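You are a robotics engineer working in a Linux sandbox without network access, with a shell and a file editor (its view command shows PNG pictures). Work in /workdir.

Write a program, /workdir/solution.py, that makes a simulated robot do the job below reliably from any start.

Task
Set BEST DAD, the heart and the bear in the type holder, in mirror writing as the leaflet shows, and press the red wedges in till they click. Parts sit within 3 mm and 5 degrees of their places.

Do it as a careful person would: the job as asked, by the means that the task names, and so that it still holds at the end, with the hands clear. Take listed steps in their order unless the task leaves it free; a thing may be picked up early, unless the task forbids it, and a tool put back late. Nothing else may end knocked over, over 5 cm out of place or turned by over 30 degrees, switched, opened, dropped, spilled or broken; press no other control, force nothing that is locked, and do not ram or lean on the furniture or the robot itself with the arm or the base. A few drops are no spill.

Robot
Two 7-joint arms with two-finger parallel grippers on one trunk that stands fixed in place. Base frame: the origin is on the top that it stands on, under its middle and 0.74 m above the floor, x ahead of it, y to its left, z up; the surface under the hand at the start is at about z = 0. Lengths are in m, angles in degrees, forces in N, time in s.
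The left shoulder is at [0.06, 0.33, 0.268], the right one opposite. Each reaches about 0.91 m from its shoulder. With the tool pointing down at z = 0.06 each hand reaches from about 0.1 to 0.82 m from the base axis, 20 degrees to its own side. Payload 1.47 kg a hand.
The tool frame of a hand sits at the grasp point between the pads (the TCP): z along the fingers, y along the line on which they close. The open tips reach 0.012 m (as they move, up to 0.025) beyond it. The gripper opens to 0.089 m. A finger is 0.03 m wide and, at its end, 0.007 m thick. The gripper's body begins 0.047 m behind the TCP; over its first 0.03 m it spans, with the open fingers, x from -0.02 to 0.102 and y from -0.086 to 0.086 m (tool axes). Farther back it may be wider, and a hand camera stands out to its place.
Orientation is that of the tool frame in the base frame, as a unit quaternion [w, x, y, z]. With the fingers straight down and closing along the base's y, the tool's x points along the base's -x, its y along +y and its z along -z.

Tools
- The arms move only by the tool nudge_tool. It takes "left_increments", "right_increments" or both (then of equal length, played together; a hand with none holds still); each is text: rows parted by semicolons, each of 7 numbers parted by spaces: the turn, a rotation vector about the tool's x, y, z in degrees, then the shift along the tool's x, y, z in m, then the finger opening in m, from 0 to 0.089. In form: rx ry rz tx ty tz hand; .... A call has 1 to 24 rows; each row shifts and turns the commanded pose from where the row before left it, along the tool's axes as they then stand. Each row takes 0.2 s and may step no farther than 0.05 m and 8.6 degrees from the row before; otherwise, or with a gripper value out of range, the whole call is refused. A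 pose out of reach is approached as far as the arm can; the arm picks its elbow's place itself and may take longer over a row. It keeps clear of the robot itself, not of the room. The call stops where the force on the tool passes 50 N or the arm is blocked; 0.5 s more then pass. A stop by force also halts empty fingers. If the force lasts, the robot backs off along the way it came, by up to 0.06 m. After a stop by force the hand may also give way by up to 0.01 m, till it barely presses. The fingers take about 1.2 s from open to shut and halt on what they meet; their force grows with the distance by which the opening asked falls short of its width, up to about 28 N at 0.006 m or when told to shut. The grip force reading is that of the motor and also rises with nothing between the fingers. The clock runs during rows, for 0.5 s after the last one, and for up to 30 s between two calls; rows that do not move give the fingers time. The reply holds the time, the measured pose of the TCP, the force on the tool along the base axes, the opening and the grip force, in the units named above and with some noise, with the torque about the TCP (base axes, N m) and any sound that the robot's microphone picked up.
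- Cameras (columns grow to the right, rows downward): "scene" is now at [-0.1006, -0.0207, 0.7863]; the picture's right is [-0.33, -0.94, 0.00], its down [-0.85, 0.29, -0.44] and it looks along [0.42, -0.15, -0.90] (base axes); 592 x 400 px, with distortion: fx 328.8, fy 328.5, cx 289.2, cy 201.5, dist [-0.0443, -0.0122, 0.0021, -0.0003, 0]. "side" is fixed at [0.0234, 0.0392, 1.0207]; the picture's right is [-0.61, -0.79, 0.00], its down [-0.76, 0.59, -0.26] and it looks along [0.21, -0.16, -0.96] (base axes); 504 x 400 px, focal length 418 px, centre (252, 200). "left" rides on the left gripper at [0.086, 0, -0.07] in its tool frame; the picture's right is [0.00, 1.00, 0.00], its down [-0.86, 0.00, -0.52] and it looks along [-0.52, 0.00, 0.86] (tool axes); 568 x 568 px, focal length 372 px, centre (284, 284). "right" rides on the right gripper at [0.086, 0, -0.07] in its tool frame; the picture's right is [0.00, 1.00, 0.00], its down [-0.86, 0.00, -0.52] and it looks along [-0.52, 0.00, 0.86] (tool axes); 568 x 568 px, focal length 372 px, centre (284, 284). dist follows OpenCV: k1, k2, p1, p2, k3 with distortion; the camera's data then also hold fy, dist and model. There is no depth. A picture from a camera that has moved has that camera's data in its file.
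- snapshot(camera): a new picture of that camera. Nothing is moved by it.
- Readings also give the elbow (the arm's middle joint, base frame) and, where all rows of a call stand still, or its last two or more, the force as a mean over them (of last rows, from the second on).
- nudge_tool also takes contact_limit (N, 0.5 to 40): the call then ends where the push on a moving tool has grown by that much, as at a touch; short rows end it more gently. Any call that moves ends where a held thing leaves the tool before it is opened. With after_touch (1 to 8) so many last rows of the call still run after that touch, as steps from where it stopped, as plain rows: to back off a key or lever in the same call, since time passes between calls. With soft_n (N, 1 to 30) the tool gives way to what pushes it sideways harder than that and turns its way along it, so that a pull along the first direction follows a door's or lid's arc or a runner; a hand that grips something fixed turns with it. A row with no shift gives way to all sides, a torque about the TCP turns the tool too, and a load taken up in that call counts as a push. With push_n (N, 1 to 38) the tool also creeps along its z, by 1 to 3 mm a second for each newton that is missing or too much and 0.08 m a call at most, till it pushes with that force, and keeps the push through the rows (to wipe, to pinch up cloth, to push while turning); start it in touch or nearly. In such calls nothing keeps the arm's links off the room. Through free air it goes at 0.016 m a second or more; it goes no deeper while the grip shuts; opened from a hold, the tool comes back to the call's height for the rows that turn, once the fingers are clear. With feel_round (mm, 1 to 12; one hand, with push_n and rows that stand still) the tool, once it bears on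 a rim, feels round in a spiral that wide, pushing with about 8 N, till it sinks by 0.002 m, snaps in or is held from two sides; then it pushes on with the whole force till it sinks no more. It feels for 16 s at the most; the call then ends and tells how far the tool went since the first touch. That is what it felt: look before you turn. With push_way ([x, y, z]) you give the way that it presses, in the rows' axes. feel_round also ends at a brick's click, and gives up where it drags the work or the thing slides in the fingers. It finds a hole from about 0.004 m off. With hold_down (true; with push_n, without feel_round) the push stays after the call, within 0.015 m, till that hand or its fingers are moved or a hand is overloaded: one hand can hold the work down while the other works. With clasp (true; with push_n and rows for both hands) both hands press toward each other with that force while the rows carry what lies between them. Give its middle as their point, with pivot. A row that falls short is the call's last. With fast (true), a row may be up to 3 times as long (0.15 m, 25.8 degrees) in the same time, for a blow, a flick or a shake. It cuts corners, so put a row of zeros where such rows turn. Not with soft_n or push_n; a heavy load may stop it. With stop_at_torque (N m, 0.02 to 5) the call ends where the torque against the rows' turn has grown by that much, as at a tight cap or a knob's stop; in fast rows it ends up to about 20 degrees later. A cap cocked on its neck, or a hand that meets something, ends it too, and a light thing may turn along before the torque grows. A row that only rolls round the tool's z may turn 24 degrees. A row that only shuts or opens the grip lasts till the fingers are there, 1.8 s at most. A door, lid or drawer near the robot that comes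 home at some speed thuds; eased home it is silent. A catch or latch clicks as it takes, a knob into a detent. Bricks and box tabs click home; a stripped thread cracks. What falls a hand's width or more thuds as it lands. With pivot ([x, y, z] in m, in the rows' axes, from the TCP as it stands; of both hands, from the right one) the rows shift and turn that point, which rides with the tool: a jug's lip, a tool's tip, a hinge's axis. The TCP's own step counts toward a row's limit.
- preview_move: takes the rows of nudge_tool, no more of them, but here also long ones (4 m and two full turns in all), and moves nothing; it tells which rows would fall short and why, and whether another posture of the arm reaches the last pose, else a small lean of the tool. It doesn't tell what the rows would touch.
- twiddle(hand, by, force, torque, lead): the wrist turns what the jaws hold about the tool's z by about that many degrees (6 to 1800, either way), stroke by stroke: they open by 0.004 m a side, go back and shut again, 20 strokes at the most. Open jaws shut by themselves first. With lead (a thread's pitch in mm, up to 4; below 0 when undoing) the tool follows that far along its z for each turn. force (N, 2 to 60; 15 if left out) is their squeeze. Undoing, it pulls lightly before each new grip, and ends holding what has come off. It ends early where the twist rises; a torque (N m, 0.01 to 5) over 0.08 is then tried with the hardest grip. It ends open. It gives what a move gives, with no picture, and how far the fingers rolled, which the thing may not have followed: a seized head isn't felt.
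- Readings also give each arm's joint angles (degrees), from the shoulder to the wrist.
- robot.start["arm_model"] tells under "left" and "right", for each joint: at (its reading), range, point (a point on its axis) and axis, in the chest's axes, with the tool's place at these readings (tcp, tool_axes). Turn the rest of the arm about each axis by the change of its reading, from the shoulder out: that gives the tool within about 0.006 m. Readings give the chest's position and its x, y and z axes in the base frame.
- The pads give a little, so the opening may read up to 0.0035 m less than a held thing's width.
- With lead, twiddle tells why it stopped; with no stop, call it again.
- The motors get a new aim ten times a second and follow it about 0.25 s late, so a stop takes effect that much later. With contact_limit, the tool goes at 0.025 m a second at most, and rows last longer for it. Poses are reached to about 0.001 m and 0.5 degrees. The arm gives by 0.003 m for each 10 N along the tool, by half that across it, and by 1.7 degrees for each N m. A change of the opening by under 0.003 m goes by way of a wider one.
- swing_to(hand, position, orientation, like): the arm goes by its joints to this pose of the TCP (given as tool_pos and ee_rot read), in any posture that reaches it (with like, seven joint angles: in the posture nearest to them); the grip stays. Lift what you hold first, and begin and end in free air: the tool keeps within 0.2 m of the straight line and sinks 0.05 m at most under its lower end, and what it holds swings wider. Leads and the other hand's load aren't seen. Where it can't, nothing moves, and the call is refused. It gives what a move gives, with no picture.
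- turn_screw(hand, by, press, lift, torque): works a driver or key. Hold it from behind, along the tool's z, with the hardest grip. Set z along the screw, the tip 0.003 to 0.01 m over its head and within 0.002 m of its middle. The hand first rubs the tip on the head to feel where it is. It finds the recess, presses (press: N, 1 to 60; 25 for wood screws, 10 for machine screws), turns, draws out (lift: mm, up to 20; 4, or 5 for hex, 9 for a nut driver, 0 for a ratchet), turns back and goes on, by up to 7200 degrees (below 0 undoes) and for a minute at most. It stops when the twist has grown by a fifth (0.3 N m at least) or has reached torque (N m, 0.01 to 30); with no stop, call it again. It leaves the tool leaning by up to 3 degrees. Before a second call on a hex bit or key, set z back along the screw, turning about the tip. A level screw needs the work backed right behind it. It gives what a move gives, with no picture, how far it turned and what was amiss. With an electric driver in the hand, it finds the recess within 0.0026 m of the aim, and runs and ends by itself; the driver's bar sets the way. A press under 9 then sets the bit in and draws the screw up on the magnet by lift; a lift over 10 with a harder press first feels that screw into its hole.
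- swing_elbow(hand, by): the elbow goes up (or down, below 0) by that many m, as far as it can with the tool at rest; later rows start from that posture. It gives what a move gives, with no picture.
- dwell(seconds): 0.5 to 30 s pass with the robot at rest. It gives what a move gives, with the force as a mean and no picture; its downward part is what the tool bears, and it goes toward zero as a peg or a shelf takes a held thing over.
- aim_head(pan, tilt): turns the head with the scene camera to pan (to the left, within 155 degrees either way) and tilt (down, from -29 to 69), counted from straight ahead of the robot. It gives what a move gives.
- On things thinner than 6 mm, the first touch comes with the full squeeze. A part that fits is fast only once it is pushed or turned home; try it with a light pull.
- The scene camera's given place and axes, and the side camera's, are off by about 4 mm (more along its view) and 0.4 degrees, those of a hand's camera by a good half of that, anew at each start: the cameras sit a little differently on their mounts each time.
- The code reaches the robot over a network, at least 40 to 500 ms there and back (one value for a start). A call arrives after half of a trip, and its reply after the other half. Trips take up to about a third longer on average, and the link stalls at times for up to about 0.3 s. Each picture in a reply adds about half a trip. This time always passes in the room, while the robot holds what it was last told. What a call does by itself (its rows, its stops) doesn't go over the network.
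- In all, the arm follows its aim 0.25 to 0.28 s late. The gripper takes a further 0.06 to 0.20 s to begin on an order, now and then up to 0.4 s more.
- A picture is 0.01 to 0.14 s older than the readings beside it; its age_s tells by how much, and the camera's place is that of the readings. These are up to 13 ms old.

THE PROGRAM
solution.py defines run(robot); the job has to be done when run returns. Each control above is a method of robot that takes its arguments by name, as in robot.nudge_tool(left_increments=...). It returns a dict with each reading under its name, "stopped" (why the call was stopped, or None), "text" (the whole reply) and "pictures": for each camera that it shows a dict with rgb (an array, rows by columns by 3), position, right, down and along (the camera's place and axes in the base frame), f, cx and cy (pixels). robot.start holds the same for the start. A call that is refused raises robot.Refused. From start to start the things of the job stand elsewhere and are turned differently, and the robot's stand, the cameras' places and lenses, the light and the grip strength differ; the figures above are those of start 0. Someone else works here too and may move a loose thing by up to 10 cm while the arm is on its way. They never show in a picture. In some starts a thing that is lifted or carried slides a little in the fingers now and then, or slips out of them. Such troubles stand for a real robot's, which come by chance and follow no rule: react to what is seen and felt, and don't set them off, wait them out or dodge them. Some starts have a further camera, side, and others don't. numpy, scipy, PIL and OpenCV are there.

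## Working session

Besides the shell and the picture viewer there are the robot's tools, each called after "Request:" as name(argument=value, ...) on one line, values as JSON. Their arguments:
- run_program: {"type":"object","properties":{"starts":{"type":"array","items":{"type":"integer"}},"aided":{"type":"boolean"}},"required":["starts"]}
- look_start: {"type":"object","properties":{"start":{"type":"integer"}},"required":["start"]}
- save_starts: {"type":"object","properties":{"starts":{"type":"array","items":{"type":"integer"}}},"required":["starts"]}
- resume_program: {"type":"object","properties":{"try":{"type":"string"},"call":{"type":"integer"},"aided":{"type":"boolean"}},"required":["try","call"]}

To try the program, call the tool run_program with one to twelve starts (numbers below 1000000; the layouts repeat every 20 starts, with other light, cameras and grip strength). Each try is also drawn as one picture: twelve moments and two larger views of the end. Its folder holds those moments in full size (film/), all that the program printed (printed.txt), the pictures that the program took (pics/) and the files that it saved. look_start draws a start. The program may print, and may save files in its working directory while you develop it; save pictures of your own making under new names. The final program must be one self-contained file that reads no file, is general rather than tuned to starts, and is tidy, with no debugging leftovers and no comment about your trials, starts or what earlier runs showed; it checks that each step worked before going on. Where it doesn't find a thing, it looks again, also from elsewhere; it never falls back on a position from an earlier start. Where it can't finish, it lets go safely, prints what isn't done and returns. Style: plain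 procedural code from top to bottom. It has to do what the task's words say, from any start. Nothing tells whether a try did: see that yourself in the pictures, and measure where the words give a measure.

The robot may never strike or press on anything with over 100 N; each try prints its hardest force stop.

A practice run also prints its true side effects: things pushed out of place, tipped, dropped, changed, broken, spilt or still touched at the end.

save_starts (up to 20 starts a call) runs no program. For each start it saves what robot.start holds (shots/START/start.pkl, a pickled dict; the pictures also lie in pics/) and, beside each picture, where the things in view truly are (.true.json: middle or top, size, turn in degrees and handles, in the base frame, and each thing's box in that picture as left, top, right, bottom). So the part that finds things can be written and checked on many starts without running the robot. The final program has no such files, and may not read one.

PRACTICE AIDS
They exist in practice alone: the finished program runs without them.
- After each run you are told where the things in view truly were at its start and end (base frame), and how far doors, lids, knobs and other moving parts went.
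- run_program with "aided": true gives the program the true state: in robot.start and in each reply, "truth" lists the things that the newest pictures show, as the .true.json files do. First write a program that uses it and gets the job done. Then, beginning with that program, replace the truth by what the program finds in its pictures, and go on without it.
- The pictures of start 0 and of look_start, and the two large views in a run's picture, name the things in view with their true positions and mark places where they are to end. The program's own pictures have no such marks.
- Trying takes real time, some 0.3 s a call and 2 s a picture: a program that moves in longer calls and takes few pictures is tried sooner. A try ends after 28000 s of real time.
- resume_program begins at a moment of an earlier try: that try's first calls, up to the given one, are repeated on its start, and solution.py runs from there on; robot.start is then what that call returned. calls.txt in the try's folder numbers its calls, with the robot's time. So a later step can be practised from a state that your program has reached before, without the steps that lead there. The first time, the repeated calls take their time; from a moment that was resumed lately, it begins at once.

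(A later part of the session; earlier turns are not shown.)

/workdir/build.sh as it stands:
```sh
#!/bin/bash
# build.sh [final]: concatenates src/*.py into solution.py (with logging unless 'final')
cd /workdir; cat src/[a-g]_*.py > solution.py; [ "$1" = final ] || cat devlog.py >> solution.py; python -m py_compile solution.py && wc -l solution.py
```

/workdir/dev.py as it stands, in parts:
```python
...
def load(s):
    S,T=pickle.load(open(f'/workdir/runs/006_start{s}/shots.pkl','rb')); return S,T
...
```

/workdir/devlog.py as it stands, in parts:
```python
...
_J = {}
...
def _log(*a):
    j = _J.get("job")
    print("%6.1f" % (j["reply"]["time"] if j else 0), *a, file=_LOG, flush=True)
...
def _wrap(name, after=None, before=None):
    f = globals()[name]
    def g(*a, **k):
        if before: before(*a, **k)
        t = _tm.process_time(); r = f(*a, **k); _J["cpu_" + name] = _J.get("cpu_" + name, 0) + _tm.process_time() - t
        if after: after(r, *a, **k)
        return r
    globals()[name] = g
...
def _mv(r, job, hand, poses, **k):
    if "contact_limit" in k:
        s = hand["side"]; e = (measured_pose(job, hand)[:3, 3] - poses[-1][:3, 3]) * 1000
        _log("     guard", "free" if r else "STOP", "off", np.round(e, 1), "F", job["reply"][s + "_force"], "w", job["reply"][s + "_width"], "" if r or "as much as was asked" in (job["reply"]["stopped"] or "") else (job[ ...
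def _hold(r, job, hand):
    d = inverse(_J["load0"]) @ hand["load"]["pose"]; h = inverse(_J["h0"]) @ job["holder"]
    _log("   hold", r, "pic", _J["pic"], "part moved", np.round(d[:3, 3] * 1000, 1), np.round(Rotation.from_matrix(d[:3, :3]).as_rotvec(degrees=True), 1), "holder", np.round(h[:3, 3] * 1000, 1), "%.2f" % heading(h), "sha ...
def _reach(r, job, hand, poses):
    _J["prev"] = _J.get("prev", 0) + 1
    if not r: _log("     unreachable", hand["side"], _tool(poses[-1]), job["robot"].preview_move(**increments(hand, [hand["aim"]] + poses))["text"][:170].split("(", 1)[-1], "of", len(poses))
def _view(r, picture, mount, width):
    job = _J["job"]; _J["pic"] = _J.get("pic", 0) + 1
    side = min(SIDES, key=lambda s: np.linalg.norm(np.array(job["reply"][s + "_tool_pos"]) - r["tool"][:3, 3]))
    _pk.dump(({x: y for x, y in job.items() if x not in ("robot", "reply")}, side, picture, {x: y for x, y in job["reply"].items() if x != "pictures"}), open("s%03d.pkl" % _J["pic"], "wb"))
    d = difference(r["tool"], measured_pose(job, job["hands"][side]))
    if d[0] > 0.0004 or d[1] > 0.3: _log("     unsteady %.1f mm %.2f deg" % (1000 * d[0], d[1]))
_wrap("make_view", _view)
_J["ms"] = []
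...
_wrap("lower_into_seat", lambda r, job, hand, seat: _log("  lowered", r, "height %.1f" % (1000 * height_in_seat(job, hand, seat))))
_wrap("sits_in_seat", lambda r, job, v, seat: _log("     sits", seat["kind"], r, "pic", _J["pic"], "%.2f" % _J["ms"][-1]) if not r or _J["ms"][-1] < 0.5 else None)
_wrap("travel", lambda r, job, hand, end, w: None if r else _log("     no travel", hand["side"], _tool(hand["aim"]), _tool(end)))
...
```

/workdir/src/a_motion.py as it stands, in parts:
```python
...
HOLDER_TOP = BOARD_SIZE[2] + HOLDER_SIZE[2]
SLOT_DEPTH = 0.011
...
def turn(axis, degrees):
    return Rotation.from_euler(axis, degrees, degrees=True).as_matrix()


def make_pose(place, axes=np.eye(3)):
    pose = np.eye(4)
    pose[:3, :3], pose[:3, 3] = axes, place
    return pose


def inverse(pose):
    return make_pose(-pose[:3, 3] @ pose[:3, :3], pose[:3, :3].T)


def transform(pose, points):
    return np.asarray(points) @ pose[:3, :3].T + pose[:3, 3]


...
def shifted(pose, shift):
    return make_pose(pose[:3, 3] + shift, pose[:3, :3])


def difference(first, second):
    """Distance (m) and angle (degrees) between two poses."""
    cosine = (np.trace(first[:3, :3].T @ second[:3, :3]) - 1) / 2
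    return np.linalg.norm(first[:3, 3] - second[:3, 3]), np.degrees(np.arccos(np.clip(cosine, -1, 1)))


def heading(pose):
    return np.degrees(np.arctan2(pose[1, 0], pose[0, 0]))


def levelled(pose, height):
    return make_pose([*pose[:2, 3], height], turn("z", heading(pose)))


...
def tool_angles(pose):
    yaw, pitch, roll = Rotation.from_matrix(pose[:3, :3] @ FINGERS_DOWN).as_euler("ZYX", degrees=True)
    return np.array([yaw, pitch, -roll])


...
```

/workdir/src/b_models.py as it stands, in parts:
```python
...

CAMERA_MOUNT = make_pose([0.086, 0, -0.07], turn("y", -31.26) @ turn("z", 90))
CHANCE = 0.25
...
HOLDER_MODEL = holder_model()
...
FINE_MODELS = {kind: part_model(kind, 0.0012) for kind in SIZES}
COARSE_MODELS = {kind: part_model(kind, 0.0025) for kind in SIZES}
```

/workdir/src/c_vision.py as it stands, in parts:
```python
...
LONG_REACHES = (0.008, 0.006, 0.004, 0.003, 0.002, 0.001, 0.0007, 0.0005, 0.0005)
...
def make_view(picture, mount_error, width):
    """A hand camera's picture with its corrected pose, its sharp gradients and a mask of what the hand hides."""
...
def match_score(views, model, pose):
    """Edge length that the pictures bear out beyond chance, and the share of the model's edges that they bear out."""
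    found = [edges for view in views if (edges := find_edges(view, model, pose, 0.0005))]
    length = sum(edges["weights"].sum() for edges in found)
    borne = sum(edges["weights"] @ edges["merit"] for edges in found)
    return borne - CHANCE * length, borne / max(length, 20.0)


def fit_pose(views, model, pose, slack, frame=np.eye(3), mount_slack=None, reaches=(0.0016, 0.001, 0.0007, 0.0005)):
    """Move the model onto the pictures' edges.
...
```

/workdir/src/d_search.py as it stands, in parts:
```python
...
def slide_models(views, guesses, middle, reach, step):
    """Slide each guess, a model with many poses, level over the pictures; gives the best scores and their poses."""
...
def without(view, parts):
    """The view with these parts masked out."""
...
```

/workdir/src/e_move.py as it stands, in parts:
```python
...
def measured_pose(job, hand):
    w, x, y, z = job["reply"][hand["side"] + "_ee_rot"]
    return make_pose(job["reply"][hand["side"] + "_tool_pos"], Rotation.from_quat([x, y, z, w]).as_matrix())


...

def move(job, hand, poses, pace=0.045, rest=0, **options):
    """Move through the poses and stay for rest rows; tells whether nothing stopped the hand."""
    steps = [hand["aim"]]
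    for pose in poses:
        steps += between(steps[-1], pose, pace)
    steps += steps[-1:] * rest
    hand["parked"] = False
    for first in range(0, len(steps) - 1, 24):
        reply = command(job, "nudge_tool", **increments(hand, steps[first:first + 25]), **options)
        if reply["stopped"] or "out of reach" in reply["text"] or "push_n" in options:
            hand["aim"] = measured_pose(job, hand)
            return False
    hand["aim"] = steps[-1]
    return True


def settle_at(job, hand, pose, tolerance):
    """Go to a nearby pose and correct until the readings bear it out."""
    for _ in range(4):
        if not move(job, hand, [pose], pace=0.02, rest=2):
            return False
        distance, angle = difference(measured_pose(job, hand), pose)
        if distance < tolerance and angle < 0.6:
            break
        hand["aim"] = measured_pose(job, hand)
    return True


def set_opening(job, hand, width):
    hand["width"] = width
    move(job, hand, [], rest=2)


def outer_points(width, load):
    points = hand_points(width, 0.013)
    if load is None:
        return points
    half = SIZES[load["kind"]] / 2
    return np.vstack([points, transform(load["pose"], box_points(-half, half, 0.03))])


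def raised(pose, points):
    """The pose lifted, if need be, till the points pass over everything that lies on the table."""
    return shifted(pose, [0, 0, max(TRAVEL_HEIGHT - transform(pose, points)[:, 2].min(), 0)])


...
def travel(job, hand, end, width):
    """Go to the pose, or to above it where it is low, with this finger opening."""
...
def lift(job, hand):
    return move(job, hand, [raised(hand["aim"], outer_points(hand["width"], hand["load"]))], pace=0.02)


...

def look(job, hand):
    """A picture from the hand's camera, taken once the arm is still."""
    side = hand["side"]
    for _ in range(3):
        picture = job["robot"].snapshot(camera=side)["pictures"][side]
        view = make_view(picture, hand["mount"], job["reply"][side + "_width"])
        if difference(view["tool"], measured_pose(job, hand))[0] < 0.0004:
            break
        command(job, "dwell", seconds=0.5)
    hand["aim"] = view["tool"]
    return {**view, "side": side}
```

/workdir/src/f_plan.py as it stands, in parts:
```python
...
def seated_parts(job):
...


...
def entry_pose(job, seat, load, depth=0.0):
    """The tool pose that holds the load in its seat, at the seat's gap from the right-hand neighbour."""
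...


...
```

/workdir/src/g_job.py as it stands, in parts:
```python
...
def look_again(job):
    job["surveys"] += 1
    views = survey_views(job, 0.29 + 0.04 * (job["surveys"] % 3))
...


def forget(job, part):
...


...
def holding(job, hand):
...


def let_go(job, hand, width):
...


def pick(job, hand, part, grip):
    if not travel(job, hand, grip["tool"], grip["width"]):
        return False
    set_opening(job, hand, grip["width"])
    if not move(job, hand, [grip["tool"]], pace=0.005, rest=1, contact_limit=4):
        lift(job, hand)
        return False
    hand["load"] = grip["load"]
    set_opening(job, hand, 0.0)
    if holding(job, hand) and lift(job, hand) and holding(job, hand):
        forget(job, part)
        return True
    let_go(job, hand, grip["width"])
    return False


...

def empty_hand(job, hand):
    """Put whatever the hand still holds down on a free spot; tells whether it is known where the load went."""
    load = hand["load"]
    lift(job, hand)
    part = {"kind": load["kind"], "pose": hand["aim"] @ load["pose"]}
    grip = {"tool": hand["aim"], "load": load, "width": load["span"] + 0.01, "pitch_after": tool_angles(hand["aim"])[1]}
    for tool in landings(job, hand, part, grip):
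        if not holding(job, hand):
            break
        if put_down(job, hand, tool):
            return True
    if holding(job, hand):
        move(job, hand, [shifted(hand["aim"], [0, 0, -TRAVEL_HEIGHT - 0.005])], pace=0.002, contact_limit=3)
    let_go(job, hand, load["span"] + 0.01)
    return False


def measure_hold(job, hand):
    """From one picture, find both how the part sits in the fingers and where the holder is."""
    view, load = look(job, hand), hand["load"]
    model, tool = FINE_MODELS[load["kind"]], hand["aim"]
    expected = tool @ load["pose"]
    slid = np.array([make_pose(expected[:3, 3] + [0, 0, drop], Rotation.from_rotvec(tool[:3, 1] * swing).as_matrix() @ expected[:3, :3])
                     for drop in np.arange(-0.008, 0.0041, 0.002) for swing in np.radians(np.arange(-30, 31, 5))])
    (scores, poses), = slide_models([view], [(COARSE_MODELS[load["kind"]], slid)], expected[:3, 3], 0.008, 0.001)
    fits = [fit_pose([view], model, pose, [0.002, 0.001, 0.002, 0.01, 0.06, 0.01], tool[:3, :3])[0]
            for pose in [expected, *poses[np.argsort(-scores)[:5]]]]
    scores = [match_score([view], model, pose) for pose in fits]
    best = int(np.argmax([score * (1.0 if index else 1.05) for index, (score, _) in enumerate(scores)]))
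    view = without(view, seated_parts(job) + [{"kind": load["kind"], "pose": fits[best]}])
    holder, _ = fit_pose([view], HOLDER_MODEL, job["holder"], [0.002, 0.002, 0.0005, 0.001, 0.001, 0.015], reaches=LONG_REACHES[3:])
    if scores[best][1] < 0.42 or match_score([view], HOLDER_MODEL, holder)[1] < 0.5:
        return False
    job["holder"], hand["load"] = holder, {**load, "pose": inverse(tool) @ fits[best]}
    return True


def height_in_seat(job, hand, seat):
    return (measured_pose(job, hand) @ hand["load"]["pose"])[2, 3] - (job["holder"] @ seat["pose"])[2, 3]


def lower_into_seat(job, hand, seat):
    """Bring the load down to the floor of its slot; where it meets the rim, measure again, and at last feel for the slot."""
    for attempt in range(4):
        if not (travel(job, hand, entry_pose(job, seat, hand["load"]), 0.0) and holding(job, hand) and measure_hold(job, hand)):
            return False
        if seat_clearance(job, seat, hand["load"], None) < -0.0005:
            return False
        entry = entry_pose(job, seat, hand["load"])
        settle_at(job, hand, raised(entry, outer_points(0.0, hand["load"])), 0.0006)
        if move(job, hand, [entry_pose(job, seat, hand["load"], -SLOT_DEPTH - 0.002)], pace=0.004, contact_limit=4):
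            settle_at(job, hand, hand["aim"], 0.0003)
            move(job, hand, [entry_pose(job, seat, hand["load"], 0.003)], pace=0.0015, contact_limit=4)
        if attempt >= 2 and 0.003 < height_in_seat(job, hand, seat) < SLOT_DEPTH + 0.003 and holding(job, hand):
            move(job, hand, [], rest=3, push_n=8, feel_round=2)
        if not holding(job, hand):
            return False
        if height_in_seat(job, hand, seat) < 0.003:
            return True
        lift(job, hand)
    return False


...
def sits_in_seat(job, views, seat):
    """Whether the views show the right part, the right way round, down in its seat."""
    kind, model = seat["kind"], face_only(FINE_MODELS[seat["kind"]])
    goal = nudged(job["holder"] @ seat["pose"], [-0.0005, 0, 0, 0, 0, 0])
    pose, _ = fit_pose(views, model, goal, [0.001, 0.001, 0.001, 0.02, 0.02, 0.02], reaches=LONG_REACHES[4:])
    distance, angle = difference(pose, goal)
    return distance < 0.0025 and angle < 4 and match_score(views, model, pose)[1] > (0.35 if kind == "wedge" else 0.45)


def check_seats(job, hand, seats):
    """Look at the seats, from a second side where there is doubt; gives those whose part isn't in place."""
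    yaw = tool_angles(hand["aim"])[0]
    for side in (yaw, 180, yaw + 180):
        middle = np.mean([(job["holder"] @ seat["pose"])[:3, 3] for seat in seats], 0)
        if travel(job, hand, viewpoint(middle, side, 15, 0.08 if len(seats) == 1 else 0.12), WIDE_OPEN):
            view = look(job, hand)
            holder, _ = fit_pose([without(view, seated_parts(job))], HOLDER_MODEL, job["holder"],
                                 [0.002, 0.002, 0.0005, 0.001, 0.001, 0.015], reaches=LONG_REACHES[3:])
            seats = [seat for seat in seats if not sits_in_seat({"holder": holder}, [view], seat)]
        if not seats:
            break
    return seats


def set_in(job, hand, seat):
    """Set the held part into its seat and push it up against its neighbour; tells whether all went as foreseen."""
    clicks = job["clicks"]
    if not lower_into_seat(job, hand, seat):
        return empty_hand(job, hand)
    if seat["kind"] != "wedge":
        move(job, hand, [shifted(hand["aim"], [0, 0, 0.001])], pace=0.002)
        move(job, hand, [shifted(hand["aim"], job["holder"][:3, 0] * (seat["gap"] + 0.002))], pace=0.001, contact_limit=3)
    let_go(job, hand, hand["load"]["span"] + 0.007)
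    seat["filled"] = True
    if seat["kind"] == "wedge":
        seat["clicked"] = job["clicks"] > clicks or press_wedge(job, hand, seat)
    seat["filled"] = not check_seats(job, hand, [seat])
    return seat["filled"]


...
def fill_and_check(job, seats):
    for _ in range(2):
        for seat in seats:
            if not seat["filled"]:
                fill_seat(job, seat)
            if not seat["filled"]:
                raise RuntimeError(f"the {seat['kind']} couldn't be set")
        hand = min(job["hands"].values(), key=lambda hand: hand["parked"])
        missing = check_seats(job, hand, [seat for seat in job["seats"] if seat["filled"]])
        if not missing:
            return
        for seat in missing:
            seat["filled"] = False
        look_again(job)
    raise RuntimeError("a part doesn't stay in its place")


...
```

```bash
cd /workdir && grep -v unsteady runs/009_start34/log.txt | cut -c1-190 | sed -n 48,90p; echo; grep -v unsteady runs/009_start24/log.txt | cut -c1-190 | tail -n +18 | grep -v "guard free" | head -130
```

```text
 338.0 seat E filled True clicked False
 338.0  advance S left S +z0 (0.1580 -0.0148 0.0108) yaw -73.4 sc 120 sh 0.52 lead 1
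 352.9    read pic 60 1 S +z0 (0.1586 -0.0146 0.0108) yaw -73.2 sc 80 sh 0.70 lead 19
 361.2      guard free off [ 0.4 -2.   0.8] F [0.1, -0.9, 0.2] w 0.034 
 365.0   pick True (0.1557 -0.0050 0.0384 | 107 0 0) open 0.034 w 0.022 in hand [10.   0.  27.6]
 374.4    hold True pic 63 part moved [-0.5 -0.   1.1] [-0.1 -0.1 -0.1] holder [-0.2  0.1 -0.2] 0.03 shares [0.66 0.81]
 384.6      guard free off [ 0.   0.2 -1. ] F [0.0, 0.3, 0.3] w 0.022 
 394.9      guard STOP off [-0.1  0.1  4.6] F [-0.7, 0.3, 0.4] w 0.022 
 394.9   lowered True height 1.6
 398.1      guard STOP off [ 0.2  3.1 -0.8] F [-0.5, 0.1, 0.4] w 0.022 
 410.5      sits S False pic 66 0.31
 421.1      sits S False pic 69 0.36
 425.9      sits S False pic 70 0.45
 425.9  advance -> False
 425.9 # look_again
 489.8   found bear +z0 (0.4134 0.0113 0.0194) yaw 116.1 sc 252 sh 0.71 lead 105
 489.8   found D +z0 (0.4364 -0.3046 0.0109) yaw -174.9 sc 204 sh 0.72 lead 47
 489.8   found D +z0 (0.4351 0.2908 0.0107) yaw 134.8 sc 194 sh 0.70 lead 52
 489.8   found A +z0 (0.2506 0.0124 0.0204) yaw -165.0 sc 189 sh 0.71 lead 110
 489.8   found heart +z0 (0.1576 0.0262 0.0115) yaw 14.3 sc 157 sh 0.69 lead 59
 489.8   found wedge +z0 (0.1848 0.2718 0.0093) yaw 0.5 sc 126 sh 0.53 lead 50
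 489.8   found wedge +z0 (0.4099 -0.2197 0.0187) yaw 24.2 sc 123 sh 0.53 lead 52
 489.8   found wedge -z0 (0.3054 0.2262 0.0200) yaw 52.6 sc 100 sh 0.73 lead 14
 489.8   found T +z0 (0.1469 0.1937 0.0108) yaw 174.6 sc 75 sh 0.65 lead 21
 489.8  advance S right T +z0 (0.1469 0.1937 0.0108) yaw 174.6 sc 75 sh 0.65 lead 21
 504.2    read pic 89 1 T +z0 (0.1473 0.1927 0.0111) yaw 175.0 sc 72 sh 0.69 lead 13
 504.2 # look_again
 563.7   found bear +z0 (0.4130 0.0112 0.0201) yaw 116.1 sc 244 sh 0.74 lead 104
 563.7   found D +z0 (0.4350 0.2910 0.0108) yaw 135.0 sc 184 sh 0.69 lead 50
 563.7   found A +z0 (0.2506 0.0122 0.0207) yaw -165.3 sc 182 sh 0.68 lead 86
 563.7   found D +z0 (0.4363 -0.3048 0.0108) yaw -175.1 sc 181 sh 0.68 lead 40
 563.7   found wedge +z0 (0.1849 0.2721 0.0100) yaw 0.7 sc 131 sh 0.53 lead 51
 563.7   found wedge +z0 (0.3060 0.2264 0.0191) yaw 51.5 sc 125 sh 0.54 lead 26
 563.7   found wedge +z0 (0.4096 -0.2198 0.0188) yaw 23.7 sc 123 sh 0.55 lead 18
 563.7   found heart +z0 (0.1571 0.0254 0.0111) yaw 15.6 sc 113 sh 0.55 lead 30
 563.7   found T +z0 (0.1467 0.1939 0.0108) yaw 174.5 sc 80 sh 0.67 lead 23
 563.7  advance S right T +z0 (0.1467 0.1939 0.0108) yaw 174.5 sc 80 sh 0.67 lead 23
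 585.8    read pic 109 1 T +z0 (0.1471 0.1929 0.0111) yaw 175.0 sc 71 sh 0.68 lead 13
 585.8 # look_again
 634.4   found bear +z0 (0.4135 0.0113 0.0188) yaw 116.1 sc 264 sh 0.72 lead 109
 634.4   found D +z0 (0.4364 -0.3045 0.0110) yaw -174.9 sc 214 sh 0.73 lead 45
 634.4   found A +z0 (0.2505 0.0123 0.0200) yaw -165.1 sc 188 sh 0.75 lead 119
 634.4   found D +z0 (0.4349 0.2908 0.0108) yaw 135.0 sc 186 sh 0.67 lead 51

 124.2   found wedge +z0 (0.1580 0.1087 0.0094) yaw 10.3 sc 112 sh 0.51 lead 3
 124.2   found T +z0 (0.1631 -0.0878 0.0107) yaw 56.7 sc 68 sh 0.41 lead 7
 124.2  advance B left B +z0 (0.1118 -0.1226 0.0095) yaw -27.7 sc 218 sh 0.70 lead 37
 161.8    read pic 45 1 B +z0 (0.1130 -0.1229 0.0109) yaw -27.7 sc 83 sh 0.67 lead 17
 171.0   pick True (0.1130 -0.1229 0.0385 | 152 -0 0) open 0.034 w 0.0221 in hand [ 0.   0.  27.6]
 178.1    hold True pic 48 part moved [ 0.8 -0.2  1.2] [0.  1.3 0. ] holder [-0.6 -0.1  0.3] -0.22 shares [0.54 0.81]
 195.4      guard STOP off [ 0.7 -0.5  5.1] F [0.1, -0.3, 0.3] w 0.0221 
 195.4   lowered True height 2.1
 206.8 seat B filled True clicked False
 206.8  advance E right E +z0 (0.2162 0.0925 0.0197) yaw -127.2 sc 194 sh 0.74 lead 91
 211.0 # unwind
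 221.9    read pic 52 1 E +z0 (0.2166 0.0906 0.0201) yaw -126.9 sc 84 sh 0.69 lead 36
 231.1   pick True (0.2222 0.0981 0.0477 | -127 0 0) open 0.034 w 0.022 in hand [-9.5  0.  27.6]
 237.6    hold True pic 55 part moved [-3.1  0.7  2.6] [-0.2 -1.  -0. ] holder [1.  0.4 1.1] 0.21 shares [0.73 0.89]
 237.6   lowered False height 34.2
 237.6 # empty_hand
 244.7      guard STOP off [-0.5  0.4  7.9] F [0.9, 0.8, 0.7] w 0.022 
 247.3   put_down (0.3391 -0.1698 0.0448 | -90 0 -0) E +z0 (0.3393 -0.1758 0.0227) yaw -90.2 sc 0 sh 0.00 lead 0
 247.3  advance E right E +z0 (0.3393 -0.1758 0.0227) yaw -90.2 sc 0 sh 0.00 lead 0
 253.0    read pic 58 1 E +z0 (0.3389 -0.1787 0.0202) yaw -90.4 sc 97 sh 0.76 lead 39
 261.5   pick True (0.3389 -0.1694 0.0479 | -90 0 0) open 0.034 w 0.022 in hand [-9.5  0.  27.6]
 265.0    hold True pic 60 part moved [-1.6  0.7  1.1] [-0.2 -0.4  0.3] holder [ 0.2 -0.1 -0.2] 0.01 shares [0.74 0.9 ]
 277.6      guard STOP off [0.6 0.7 4.7] F [-0.5, 0.4, -0.1] w 0.022 
 277.6   lowered True height 1.7
 280.7      guard STOP off [-0.3  2.5  0.1] F [0.2, 0.5, -0.5] w 0.022 
 289.0 seat E filled True clicked False
 289.0  advance S right S +z0 (0.3761 -0.2548 0.0117) yaw 98.7 sc 206 sh 0.76 lead 28
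 295.3    read pic 66 1 S +z0 (0.3766 -0.2563 0.0108) yaw 96.9 sc 77 sh 0.68 lead 17
 304.6   pick True (0.3777 -0.2662 0.0384 | -83 -0 -0) open 0.034 w 0.0219 in hand [10.   0.  27.6]
 315.9    hold True pic 69 part moved [ 1.8 -0.5 -0.1] [-0.1  0.6 -0.1] holder [-0.6 -0.7 -0.3] 0.05 shares [0.7  0.82]
 333.1      guard STOP off [-0.1  0.1  3.5] F [0.5, 1.0, 1.3] w 0.0219 
 333.1   lowered True height 0.6
 345.0 seat S filled True clicked False
 345.0  advance T left T +z0 (0.1631 -0.0878 0.0107) yaw 56.7 sc 68 sh 0.41 lead 7
 361.3    read pic 75 1 bear -y0 (0.1695 -0.0808 0.0260) yaw -90.1 sc -12 sh 0.14 lead -12
 361.3    read pic 75 1 S -y0 (0.1567 -0.0649 0.0110) yaw -28.8 sc -8 sh 0.11 lead -8
 361.3  advance -> False
 361.3 # look_again
 402.6   found bear +z0 (0.1601 -0.0227 0.0117) yaw 22.9 sc 242 sh 0.67 lead 77
 402.6   found D +z0 (0.2697 0.2180 0.0198) yaw -40.9 sc 199 sh 0.70 lead 36
 402.6   found heart +z0 (0.2349 -0.3039 0.0113) yaw 30.4 sc 167 sh 0.73 lead 64
 402.6   found wedge +z0 (0.2527 -0.1827 0.0192) yaw 4.0 sc 118 sh 0.53 lead 2
 402.6   found wedge +z0 (0.1579 0.1084 0.0094) yaw 9.9 sc 117 sh 0.51 lead 39
 402.6   found wedge +z0 (0.2196 -0.0469 0.0193) yaw 140.0 sc 109 sh 0.50 lead 13
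 402.6   found A +z0 (0.1667 0.1672 0.0108) yaw 122.2 sc 103 sh 0.70 lead 60
 402.6   found T +z0 (0.0704 -0.0858 0.0108) yaw 46.5 sc 102 sh 0.71 lead 22
 402.6   found T -z0 (0.0447 -0.1771 0.0121) yaw 113.5 sc 44 sh 0.55 lead 29
 402.6  advance T left T +z0 (0.0704 -0.0858 0.0108) yaw 46.5 sc 102 sh 0.71 lead 22
 432.4    read pic 96 1 T +z0 (0.0715 -0.0850 0.0108) yaw 45.5 sc 93 sh 0.74 lead 29
 449.2   pick True (0.0761 -0.0897 0.0384 | 136 -0 0) open 0.029 w 0.0171 in hand [-6.5  0.  27.6]
 456.0      guard STOP off [ 0.7 -0.1  6.3] F [-0.3, -0.5, -0.2] w 0.0171 
 458.8   put_down (0.1244 -0.1365 0.0383 | 136 0 -0) T +z0 (0.1204 -0.1320 0.0120) yaw 45.3 sc 0 sh 0.00 lead 0
 458.8  advance T left T +z0 (0.1204 -0.1320 0.0120) yaw 45.3 sc 0 sh 0.00 lead 0
 466.8    read pic 99 1 T +z0 (0.1196 -0.1305 0.0108) yaw 46.6 sc 77 sh 0.69 lead 21
 476.0   pick True (0.1135 -0.1370 0.0385 | 47 0 0) open 0.034 w 0.022 in hand [-9.   0.  27.6]
 488.1    hold True pic 102 part moved [-1.9  0.3  1.8] [-0.   0.6  0. ] holder [-0.4  0.2 -0.7] -0.34 shares [0.7  0.88]
 505.8      guard STOP off [ 0.2 -0.4  4.6] F [0.0, -0.3, 1.2] w 0.022 
 505.8   lowered True height 1.5
 509.4      guard STOP off [-0.1  1.2 -0.6] F [0.2, 0.5, -0.4] w 0.022 
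 517.7      sits T False pic 105 0.88
 525.6 seat T filled True clicked False
 525.6  advance D left D +z0 (0.2697 0.2180 0.0198) yaw -40.9 sc 199 sh 0.70 lead 36
 532.7    read pic 111 1 D +z0 (0.2689 0.2176 0.0201) yaw -40.6 sc 100 sh 0.75 lead 26
 541.5   pick True (0.2688 0.2175 0.0477 | 139 0 0) open 0.034 w 0.0222 in hand [-0.   0.  27.6]
 548.4    hold True pic 114 part moved [ 1.5 -0.1  1.3] [-0.1  1.1 -0. ] holder [ 0.2  0.2 -0. ] -0.02 shares [0.69 0.83]
 556.2      guard STOP off [ 0.5 -0.5  5. ] F [-0.5, -0.7, -0.6] w 0.0222 
 556.2   lowered True height 2.0
 567.6 seat D filled True clicked False
 567.6  advance A right A +z0 (0.1667 0.1672 0.0108) yaw 122.2 sc 103 sh 0.70 lead 60
 580.3    read pic 120 1 A +z0 (0.1675 0.1650 0.0109) yaw 120.4 sc 75 sh 0.64 lead 26
 589.6   pick True (0.1711 0.1588 0.0385 | -60 0 -0) open 0.034 w 0.0219 in hand [ 7.   0.  27.6]
 601.7    hold True pic 123 part moved [ 0.6 -0.5  3.4] [-0.2 -0.8 -0.1] holder [ 0.5 -0.6  0.7] 0.31 shares [0.65 0.86]
 601.7   lowered False height 35.0
 601.7 # empty_hand
 609.2      guard STOP off [-0.3 -0.3  6. ] F [-0.5, 0.4, 0.1] w 0.0219 
 612.0   put_down (0.3403 -0.1682 0.0441 | 90 1 -0) A +z1 (0.3395 -0.1763 0.0209) yaw -90.5 sc 0 sh 0.00 lead 0
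 612.0  advance A right A +z1 (0.3395 -0.1763 0.0209) yaw -90.5 sc 0 sh 0.00 lead 0
 617.7    read pic 126 1 A +z0 (0.3392 -0.1755 0.0198) yaw -89.7 sc 82 sh 0.68 lead 26
 626.6   pick True (0.3392 -0.1684 0.0474 | 90 0 0) open 0.034 w 0.0218 in hand [ 7.   0.  27.6]
 632.7    hold True pic 129 part moved [ 0.2 -0.6  0.8] [-0.1 -1.1 -0.2] holder [-0.   0.1  0.1] -0.01 shares [0.67 0.86]
 650.3      guard STOP off [-0.4  1.4  3.4] F [0.3, 0.0, 0.5] w 0.0218 
 650.3   lowered True height 0.4
 662.1 seat A filled True clicked False
 662.1  advance D left T -z0 (0.0447 -0.1771 0.0121) yaw 113.5 sc 44 sh 0.55 lead 29
 683.7    read pic 135 1 D +z0 (0.0435 -0.1753 0.0110) yaw 101.8 sc 84 sh 0.68 lead 22
 683.7      unreachable left (0.0435 -0.1753 0.0386 | 12 -0 -0) row 2: the arm would meet the other arm; short by 0.015 m and 17.0 degrees; another posture of the arm reaches the last pose) 
 683.7      unreachable left (0.0435 -0.1753 0.0386 | 12 -0 -0) row 2: the arm would meet the other arm; short by 0.003 m and 17.0 degrees; another posture of the arm reaches the last pose) 
 683.7      unreachable left (0.0435 -0.1753 0.0386 | 12 -0 -0) row 2: the arm would meet the other arm; short by 0.015 m and 17.0 degrees; another posture of the arm reaches the last pose) 
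 683.7      unreachable left (0.0435 -0.1753 0.0386 | 12 -0 -0) row 2: the arm would meet the other arm; short by 0.003 m and 17.0 degrees; another posture of the arm reaches the last pose) 
 683.7      unreachable left (0.0435 -0.1753 0.0386 | 12 -0 -0) row 2: the arm would meet the other arm; short by 0.015 m and 17.0 degrees; another posture of the arm reaches the last pose) 
 683.7      unreachable left (0.0435 -0.1753 0.0386 | 12 -0 -0) row 2: the arm would meet the other arm; short by 0.003 m and 17.0 degrees; another posture of the arm reaches the last pose) 
 697.0   pick True (0.0435 -0.1753 0.0386 | 12 -0 -0) open 0.031 w 0.0193 in hand [ 0.  -0.  27.6]
 704.0      guard STOP off [-0.5  0.8  5.2] F [-0.2, -0.3, 0.4] w 0.0188 
 706.6   put_down (0.1197 -0.1319 0.0383 | 12 0 -0) D +z0 (0.1192 -0.1311 0.0109) yaw 101.7 sc 0 sh 0.00 lead 0
 706.6  advance D left D +z0 (0.1192 -0.1311 0.0109) yaw 101.7 sc 0 sh 0.00 lead 0
 714.5    read pic 138 1 D +z0 (0.1188 -0.1305 0.0111) yaw 101.8 sc 74 sh 0.62 lead 30
 723.9   pick True (0.1204 -0.1383 0.0387 | 102 0 0) open 0.034 w 0.0218 in hand [-8.   0.  27.6]
 734.8    hold True pic 141 part moved [-1.7  0.1  2.1] [ 0.1 -0.5 -0. ] holder [-0.3  0.  -0.6] -0.38 shares [0.7  0.89]
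 752.3      guard STOP off [0.2 0.6 5.8] F [0.7, 0.2, 0.9] w 0.0218 
 752.3   lowered True height 2.7
 755.6      guard STOP off [ 0.1  1.8 -0.8] F [1.5, 1.0, 1.3] w 0.0218 
 764.0 seat D filled True clicked False
 764.0  advance heart left heart +z0 (0.2349 -0.3039 0.0113) yaw 30.4 sc 167 sh 0.73 lead 64
 771.6    read pic 147 1 heart +z0 (0.2346 -0.3036 0.0108) yaw 30.0 sc 51 sh 0.60 lead 17
 777.8    posture left [63.5, 51.4, 17.2, 74.2, -15.7, 56.7, 113.4] [0.1626, 0.0918, 0.4105]
 779.2    posture left [63.5, 51.4, 17.2, 74.2, -15.8, 56.7, 113.4] [0.1626, 0.0918, 0.4105]
 780.8   pick True (0.2281 -0.3073 0.0383 | -150 0 -0) open 0.034 w 0.0221 in hand [ 7.5  0.  27.6]
 789.9    hold True pic 150 part moved [-0.7 -0.1 -1.4] [-0.  -1.3 -0.1] holder [ 0.1  0.2 -0. ] 0.10 shares [0.71 0.89]
 804.4      guard STOP off [-0.5  1.2  3. ] F [-0.1, 0.2, 0.9] w 0.0221 
 804.4   lowered True height -0.0
 816.1 seat heart filled True clicked False
 816.1  advance bear left bear +z0 (0.1601 -0.0227 0.0117) yaw 22.9 sc 242 sh 0.67 lead 77
 823.9    read pic 156 1 bear +z0 (0.1599 -0.0233 0.0106) yaw 22.9 sc 105 sh 0.65 lead 34
 833.8   pick True (0.1599 -0.0233 0.0352 | 23 -0 0) open 0.064 w 0.052 in hand [ 0.  -0.  24.6]
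 847.3    hold True pic 159 part moved [-1.1  0.1  0.7] [ 0.   0.8 -0. ] holder [ 0.  -0.7 -0.3] -0.03 shares [0.61 0.81]
 865.1      guard STOP off [-0.  -0.4  4.1] F [1.0, 0.0, 0.4] w 0.052 
 865.1   lowered True height 1.1
 868.0      guard STOP off [ 0.   2.1 -0.7] F [-0.2, 0.7, -0.2] w 0.052 
 876.4 seat bear filled True clicked False
 882.5  advance wedge left wedge +z0 (0.2527 -0.1827 0.0192) yaw 4.0 sc 118 sh 0.53 lead 2
 890.7    read pic 168 1 wedge +z0 (0.2522 -0.1826 0.0186) yaw 4.0 sc 67 sh 0.61 lead 23
 899.5   pick True (0.2438 -0.1832 0.0469 | -176 -0 0) open 0.034 w 0.0224 in hand [ 8.5  0.  28.3]
 907.4    hold True pic 171 part moved [-0.8 -0.1 -1.7] [ 0.2 -1.5 -0.1] holder [-0.2  0.1  0. ] -0.01 shares [0.7  0.88]
 920.4    ! nudge_tool left heard snap | stopped stopped in row 12 (left hand): the force on the tool changed by as much as was asked; the commanded pose now lies on the row's line, as far a
 920.4      guard STOP off [0.2 0.4 2.3] F [0.8, 3.0, -0.3] w 0.0224 
 920.4   lowered True height -0.7
 928.8 seat wedge filled True clicked True
 928.8  advance wedge right wedge +z0 (0.1579 0.1084 0.0094) yaw 9.9 sc 117 sh 0.51 lead 39
 941.1    read pic 177 1 wedge +z0 (0.1597 0.1077 0.0097) yaw 9.9 sc 79 sh 0.68 lead 26
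 951.1   pick True (0.1583 0.1074 0.0421 | 10 28 -0) open 0.034 w 0.022 in hand [-16.4   0.   27.9]
```

```bash
cd /workdir && cat > /tmp/a1.py <<'E'
exec(open('/workdir/dev.py').read())
for run in ('009_start34','009_start24'):
    out={'left':[],'right':[]}
    for f in sorted(glob.glob(f'/workdir/runs/{run}/s*.pkl')):
        j,side,p,r=pickle.load(open(f,'rb'))
        u,_,vt=np.linalg.svd(np.array([p["right"],p["down"],p["along"]]).T); told=make_pose(p["position"],u@vt)
        m=measured_pose({'reply':r},{'side':side}); d=inverse(m)@told@inverse(CAMERA_MOUNT)
        w=told@inverse(CAMERA_MOUNT)
        out[side].append([*d[:3,3]*1000,*Rotation.from_matrix(d[:3,:3]).as_rotvec(degrees=True),*(w[:3,3]-m[:3,3])*1000,*m[:3,3],tool_angles(m)[0]])
    for k,v in out.items():
        v=np.array(v); print(run,k,len(v),'mean',v.mean(0)[:9],'std',v.std(0)[:9])
    print(np.array(out['left'])[::9][:12])
E
python /tmp/a1.py; grep -v unsteady runs/009_start24/log.txt | cut -c1-190 | tail -22
```

```text
009_start34 left 94 mean [-0.57  0.01 -0.07 -0.05  0.1   0.02 -0.1   0.65 -0.04] std [0.31 0.24 0.16 0.06 0.05 0.05 0.18 0.17 0.12]
009_start34 right 76 mean [-0.2  -0.15 -0.42  0.04  0.13  0.03 -0.17 -0.25  0.39] std [0.14 0.17 0.15 0.06 0.05 0.04 0.14 0.18 0.15]
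[[  -0.72    0.28    0.04   -0.02    0.11    0.04   -0.28    0.69   -0.22    0.29    0.4     0.29   90.17]
 [  -0.75   -0.09    0.13    0.01    0.12    0.03    0.1     0.76   -0.13    0.32    0.      0.13   89.84]
 [   0.33   -0.25   -0.15    0.06    0.13    0.04   -0.17    0.38    0.15    0.33   -0.18    0.08 -102.66]
 [  -0.6     0.18   -0.13    0.01    0.08    0.03   -0.17    0.62   -0.03    0.34   -0.05    0.1    89.87]
 [  -0.81   -0.07    0.07   -0.07    0.02   -0.1    -0.16    0.79   -0.08    0.16   -0.02    0.07  106.83]
 [  -0.39   -0.7     0.13   -0.03    0.08    0.02   -0.34    0.7    -0.23    0.32   -0.04    0.1   179.66]
 [  -0.58   -0.21   -0.26   -0.17    0.17   -0.02    0.22    0.63    0.11    0.33    0.22    0.29   89.8 ]
 [  -0.57    0.1    -0.12   -0.03    0.12   -0.04   -0.1     0.58   -0.02    0.37    0.22    0.29   90.17]
 [  -0.87    0.07   -0.3    -0.1     0.11    0.11   -0.07    0.92    0.08    0.29    0.22    0.29   90.16]
 [  -0.69    0.01   -0.01   -0.05    0.13   -0.02   -0.01    0.67   -0.15    0.33    0.22    0.29   90.09]
 [  -0.92   -0.03   -0.26   -0.04    0.07   -0.01    0.02    0.96    0.03    0.37    0.22    0.29   90.17]]
009_start24 left 120 mean [-0.4  -0.05  0.01  0.02  0.11  0.04 -0.23  0.66 -0.06] std [0.45 0.41 0.21 0.06 0.06 0.05 0.16 0.2  0.16]
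009_start24 right 71 mean [-0.21 -0.09 -0.5  -0.01  0.12  0.04 -0.08 -0.23  0.47] std [0.21 0.21 0.14 0.05 0.07 0.05 0.19 0.25 0.16]
[[  -0.73    0.44    0.02   -0.06    0.2     0.05   -0.44    0.71   -0.2     0.29    0.4     0.29   90.19]
 [  -0.69    0.04   -0.15    0.08    0.09    0.1    -0.04    0.68    0.15    0.32    0.      0.12   90.32]
 [   0.38   -0.19    0.31   -0.03    0.15    0.12   -0.19    0.38   -0.31    0.32   -0.      0.12  -90.16]
 [  -0.52    0.13   -0.13   -0.01   -0.01   -0.03   -0.12    0.54   -0.01    0.34   -0.05    0.1    89.67]
 [  -0.59    0.1    -0.33   -0.01    0.18    0.09   -0.1     0.65    0.18    0.33    0.22    0.29   90.01]
 [  -0.36    0.36   -0.02    0.04    0.08    0.04   -0.      0.51    0.02    0.12   -0.13    0.08   45.54]
 [  -0.41   -0.66   -0.16    0.02    0.14    0.08   -0.43    0.66    0.04    0.32   -0.03    0.1  -179.95]
 [  -0.93    0.12   -0.09   -0.03    0.05    0.16   -0.12    0.92   -0.16    0.3    -0.05    0.1    89.47]
 [   0.34   -0.22    0.06   -0.05    0.2     0.02   -0.22    0.34   -0.06    0.3    -0.03    0.09  -90.16]
 [  -0.55   -0.01   -0.16    0.08    0.04    0.03    0.02    0.55    0.16    0.3    -0.      0.08   89.35]
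 [   0.4    -0.35   -0.03   -0.05    0.16    0.06   -0.34    0.41    0.04    0.32    0.04    0.08  -90.81]
 [  -0.31   -0.99    0.04    0.08    0.25    0.05   -0.38    0.96   -0.05    0.25   -0.18    0.08 -175.87]]
 941.1    read pic 177 1 wedge +z0 (0.1597 0.1077 0.0097) yaw 9.9 sc 79 sh 0.68 lead 26
 947.9      guard free off [-0.8  2.8  0.7] F [-0.1, -0.1, -0.1] w 0.0343 
 951.1   pick True (0.1583 0.1074 0.0421 | 10 28 -0) open 0.034 w 0.022 in hand [-16.4   0.   27.9]
 955.4    hold True pic 178 part moved [-0.3  0.8 -0.8] [-0.2  3.7  0.4] holder [1.1 1.  0.3] 0.27 shares [0.66 0.89]
 959.5      guard free off [0.  0.1 0.3] F [0.4, 1.3, 0.4] w 0.022 
 968.6    ! nudge_tool right heard snap | stopped stopped in row 13 (right hand): the force on the tool changed by as much as was asked; the commanded pose now lies on the row's line, as far
 968.6      guard STOP off [-0.2  0.5  3.2] F [1.0, 0.6, -2.3] w 0.022 
 968.6   lowered True height 0.2
 973.3 seat wedge filled True clicked True
 973.3  advance wedge left wedge +z0 (0.2196 -0.0469 0.0193) yaw 140.0 sc 109 sh 0.50 lead 13
 985.6    read pic 182 1 wedge +z0 (0.2194 -0.0468 0.0187) yaw 140.3 sc 85 sh 0.71 lead 33
 991.8      guard free off [ 1.1 -1.6 -0.4] F [0.1, 0.1, -0.1] w 0.034 
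 994.8   pick True (0.2129 -0.0413 0.0470 | 140 -0 -0) open 0.034 w 0.0217 in hand [ 8.5  0.  28.3]
1001.7    hold True pic 185 part moved [-0.7 -0.1 -0.1] [ 0.1  1.  -0.3] holder [-1.  -1.4 -0.5] -0.25 shares [0.7  0.89]
1010.1      guard free off [-0.2 -0.4  0.7] F [0.1, 0.0, 0.1] w 0.0217 
1019.2    ! nudge_tool left heard snap | stopped stopped in row 13 (left hand): the force on the tool changed by as much as was asked; the commanded pose now lies on the row's line, as far a
1019.2      guard STOP off [ 0.  -0.1  3. ] F [-0.1, -0.5, 0.9] w 0.0217 
1019.2   lowered True height -0.1
1027.7 seat wedge filled True clicked True
1033.8      sits wedge True pic 191 0.47
1037.8 # unwind
1044.2 end calls 534 previews 137 pics 191 cpu 67 {'make_view': 5, 'read_part': 46, 'find_parts': 41, 'measure_hold': 3, 'lower_into_seat': 4, 'advance': 21, 'fill_seat': 34, 'look_again': 1
```

```bash
cd /workdir && python - <<'E'
p='src/b_models.py'; s=open(p).read()
s=s.replace('turn("y", -31.26)','turn("y", -31.15)')
open(p,'w').write(s)
p='src/e_move.py'; s=open(p).read()
s=s.replace('''def move(job, hand, poses''','''def rebase(job, hand, planned):
    """Go on from where the hand really is; a slight difference in its turn is only noise, and is left out."""
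    pose = measured_pose(job, hand)
    hand["aim"] = pose if difference(pose, planned)[1] > 0.7 else make_pose(pose[:3, 3], planned[:3, :3])


def move(job, hand, poses''')
s=s.replace('''            hand["aim"] = measured_pose(job, hand)
            return False
    hand["aim"] = steps[-1]''','''            rebase(job, hand, steps[-1])
            return False
    hand["aim"] = steps[-1]''')
a=s.index('def settle_at'); b=s.index('def set_opening')
s=s[:a]+'''def settle(job, hand, tolerance):
    """Correct till the readings bear the aim out, after a move that ended at rest."""
    pose = hand["aim"]
    for _ in range(3):
        distance, angle = difference(measured_pose(job, hand), pose)
        if distance < tolerance and angle < 0.7:
            break
        rebase(job, hand, pose)
        if not move(job, hand, [pose], pace=0.02, rest=2):
            return False
    return True


'''+s[b:]
s=s.replace('''    hand["aim"] = measured_pose(job, hand)
    if difference(hand["aim"], pose)[0] > 0.03:''','''    rebase(job, hand, pose)
    if difference(hand["aim"], pose)[0] > 0.03:''')
a=s.index('def look(')
s=s[:a]+'''def look(job, hand):
    """A picture from the camera of a hand at rest, placed by that hand's readings."""
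    side = hand["side"]
    picture = job["robot"].snapshot(camera=side)["pictures"][side]
    picture = {**picture, "position": transform(measured_pose(job, hand), CAMERA_MOUNT[:3, 3])}
    return {**make_view(picture, hand["mount"], job["reply"][side + "_width"]), "side": side}
'''
open(p,'w').write(s)

p='src/g_job.py'; s=open(p).read()
a=s.index('def pick('); b=s.index('def empty_hand')
s=s[:a]+'''def approach(job, hand, pose, gap, tolerance):
    """From above the pose, come down to that far over it and line up there."""
    return (move(job, hand, [shifted(pose, [0, 0, gap])], pace=0.005, rest=2, contact_limit=5)
            and settle(job, hand, tolerance))


def pick(job, hand, part, grip):
    if not (travel(job, hand, grip["tool"], grip["width"]) and settle(job, hand, 0.0007)):
        return False
    set_opening(job, hand, grip["width"])
    if not approach(job, hand, grip["tool"], 0.0, 0.0008):
        lift(job, hand)
        return False
    hand["load"] = {**grip["load"], "pose": in_hand(job, hand, grip["tool"] @ grip["load"]["pose"])}
    set_opening(job, hand, 0.0)
    if holding(job, hand) and lift(job, hand) and holding(job, hand):
        forget(job, part)
        return True
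    let_go(job, hand, grip["width"])
    return False


def in_hand(job, hand, pose):
    """How a part at this pose comes to sit in the fingers, which draw it to their middle."""
    held = inverse(make_pose(measured_pose(job, hand)[:3, 3], hand["aim"][:3, :3])) @ pose
    return shifted(held, [0, -held[1, 3], 0])


def put_down(job, hand, tool):
    """Carry the load to above the tool pose, lower it till it touches and let go; gives the part as it then lies."""
    load = hand["load"]
    if not (travel(job, hand, tool, 0.0) and settle(job, hand, 0.001) and holding(job, hand)):
        return None
    if approach(job, hand, tool, 0.005, 0.002):
        move(job, hand, [shifted(tool, [0, 0, -0.006])], pace=0.0015, contact_limit=4)
    part = {"kind": load["kind"], "pose": hand["aim"] @ load["pose"], "share": 0.0, "lead": 0.0, "inspected": False}
    let_go(job, hand, load["span"] + 0.01)
    job["parts"].append(part)
    return part


'''+s[b:]
a=s.index('def measure_hold'); b=s.index('def height_in_seat')
s=s[:a]+'''def refit_holder(job, view, parts):
    """The holder has a little play on the board: find it anew in a close view, round the given parts."""
    view = without(view, seated_parts(job) + parts)
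    slack = [0.002, 0.002, 0.0001, 0.0005, 0.0005, 0.015]
    holder, _ = fit_pose([view], HOLDER_MODEL, job["holder"], slack, reaches=LONG_REACHES[3:])
    found = match_score([view], HOLDER_MODEL, holder)[1] > 0.5
    if found:
        job["holder"] = levelled(holder, HOLDER_TOP)
    return found


def slid_pose(view, kind, expected):
    """Where the view shows a held part, supposing that it may have slid and swung between the fingers."""
    axes = view["tool"][:3, :3]
    guesses = np.array([make_pose(expected[:3, 3] + [0, 0, drop], axes @ turn("y", swing) @ axes.T @ expected[:3, :3])
                        for drop in np.arange(-0.008, 0.0041, 0.002) for swing in range(-30, 31, 5)])
    (scores, poses), = slide_models([view], [(COARSE_MODELS[kind], guesses)], expected[:3, 3], 0.008, 0.001)
    fits = [fit_pose([view], FINE_MODELS[kind], pose, [0.002, 0.001, 0.002, 0.01, 0.06, 0.01], axes)[0]
            for pose in [expected, *poses[np.argsort(-scores)[:5]]]]
    return max(fits, key=lambda pose: match_score([view], FINE_MODELS[kind], pose)[0])


def measure_hold(job, hand):
    """Find from one picture how the part sits in the fingers and where the holder is; False if the part has slid."""
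    view, load = look(job, hand), hand["load"]
    model, expected = FINE_MODELS[load["kind"]], view["tool"] @ load["pose"]
    firm, _ = fit_pose([view], model, expected, [0.001, 0.0005, 0.00003, 0.001, 0.001, 0.005], expected[:3, :3])
    slid = slid_pose(view, load["kind"], expected)
    (firm_score, firm_share), (slid_score, slid_share) = (match_score([view], model, pose) for pose in (firm, slid))
    distance, angle = difference(firm, slid)
    unmoved = (firm_share > 0.42 and difference(firm, expected)[0] < 0.002
               and (distance < 0.003 and angle < 4 or firm_score > 0.85 * slid_score))
    if unmoved or slid_share > 0.42:
        hand["load"] = {**load, "pose": inverse(view["tool"]) @ (firm if unmoved else slid)}
    return unmoved and refit_holder(job, view, [{"kind": load["kind"], "pose": firm}])


'''+s[b:]
s=s.replace('''        entry = entry_pose(job, seat, hand["load"])
        settle_at(job, hand, raised(entry, outer_points(0.0, hand["load"])), 0.0006)
        if move(job, hand, [entry_pose(job, seat, hand["load"], -SLOT_DEPTH - 0.002)], pace=0.004, contact_limit=4):
            settle_at(job, hand, hand["aim"], 0.0003)
            move(job, hand, [entry_pose(job, seat, hand["load"], 0.003)], pace=0.0015, contact_limit=4)
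''','''        entry = entry_pose(job, seat, hand["load"])
        move(job, hand, [raised(entry, outer_points(0.0, hand["load"]))], rest=2)
        if settle(job, hand, 0.0006) and approach(job, hand, entry, SLOT_DEPTH + 0.002, 0.0004):
            move(job, hand, [shifted(entry, [0, 0, -0.003])], pace=0.0015, contact_limit=5)
''')
s=s.replace('''    pose, _ = fit_pose(views, model, goal, [0.001, 0.001, 0.001, 0.02, 0.02, 0.02], reaches=LONG_REACHES[4:])
    distance, angle = difference(pose, goal)
    return distance < 0.0025 and angle < 4 and''','''    pose, _ = fit_pose(views, model, goal, [0.001, 0.001, 0.00005, 0.002, 0.002, 0.02], reaches=LONG_REACHES[4:])
    distance, angle = difference(pose, goal)
    return distance < 0.0016 and angle < 4 and''')
s=s.replace('''            holder, _ = fit_pose([without(view, seated_parts(job))], HOLDER_MODEL, job["holder"],
                                 [0.002, 0.002, 0.0005, 0.001, 0.001, 0.015], reaches=LONG_REACHES[3:])
            seats = [seat for seat in seats if not sits_in_seat({"holder": holder}, [view], seat)]
''','''            refit_holder(job, view, [])
            seats = [seat for seat in seats if not sits_in_seat(job, [view], seat)]
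''')
s=s.replace('''        move(job, hand, [shifted(hand["aim"], [0, 0, 0.001])], pace=0.002)
        move(job, hand, [shifted(hand["aim"], job["holder"][:3, 0] * (seat["gap"] + 0.002))], pace=0.001, contact_limit=3)
''','''        move(job, hand, [shifted(hand["aim"], [0, 0, 0.001])], pace=0.002)
        push = job["holder"][:3, 0] * (seat["gap"] + 0.0012)
        move(job, hand, [shifted(hand["aim"], push)], pace=0.001, contact_limit=8)
''')
s=s.replace('''    seat["filled"] = not check_seats(job, hand, [seat])
    return seat["filled"]
''','''    if not seat["clicked"] and check_seats(job, hand, [seat]):
        unseat(job, seat)
    return True
''')
s=s.replace('''def set_in(job, hand, seat):''','''def unseat(job, seat):
    """Count the seat's part as loose again, to be looked at and set anew."""
    seat["filled"] = False
    job["parts"].append({"kind": seat["kind"], "pose": job["holder"] @ seat["pose"], "share": 1.0, "lead": 0.0,
                         "inspected": False})


def set_in(job, hand, seat):''')
s=s.replace('''        missing = check_seats(job, hand, [seat for seat in job["seats"] if seat["filled"]])
        if not missing:
            return
        for seat in missing:
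            seat["filled"] = False
        look_again(job)
''','''        missing = check_seats(job, hand, [seat for seat in job["seats"] if seat["filled"] and not seat["clicked"]])
        if not missing:
            return
        for seat in missing:
            unseat(job, seat)
''')
open(p,'w').write(s)

p='devlog.py'; s=open(p).read()
s=s.replace('''    d = difference(r["tool"], measured_pose(job, job["hands"][side]))
    if d[0] > 0.0004 or d[1] > 0.3: _log("     unsteady %.1f mm %.2f deg" % (1000 * d[0], d[1]))
''','')
a=s.index('def _hold'); b=s.index('def _reach')
s=s[:a]+'''def _d(a, b):
    d = inverse(a) @ b
    return "%s%s" % (np.round(d[:3, 3] * 1000, 1), np.round(Rotation.from_matrix(d[:3, :3]).as_rotvec(degrees=True), 1))
def _hold(r, job, hand):
    _log("   hold", r, "pic", _J["pic"], _d(_J["load0"], hand["load"]["pose"]), "free", _J["slid"], "holder", np.round((job["holder"] - _J["h0"])[:2, 3] * 1000, 1), "%.2f" % heading(job["holder"]), "sh", np.round(_J["ms"][-3:], 2))
_wrap("slid_pose", lambda r, view, kind, expected: _J.update(slid=_d(expected, r)))
_wrap("settle", lambda r, job, hand, tol: _log("     settle", r, _J["s0"], "->", "%.1f" % (1000 * difference(measured_pose(job, hand), hand["aim"])[0]), "calls", _J["n"] - _J["n0"]) if _J["n"] - _J["n0"] > 1 or _J["s0"][0] > 2 or _J["s0"][1] > 0.6 else None,
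      lambda job, hand, tol: _J.update(n0=_J["n"], s0=np.round(np.array(difference(measured_pose(job, hand), hand["aim"])) * [1000, 1], 1)))
_wrap("fit_pose", lambda r, v, m, p, *a, **k: _J.update(fit=(p, r[0])))
'''+s[b:]
s=s.replace('''_log("     sits", seat["kind"], r, "pic", _J["pic"], "%.2f" % _J["ms"][-1]) if not r or _J["ms"][-1] < 0.5 else None)''','''_log("     sits", seat["kind"], r, "pic", _J["pic"], _d(*_J["fit"]), "%.2f" % _J["ms"][-1]))''')
s=s.replace('''    if "contact_limit" in k:
''','''    if "contact_limit" in k and not (r and k.get("rest")):
''')
open(p,'w').write(s)
E
grep -n settle_at src/*.py; ./build.sh
```

```text
1468 solution.py
```

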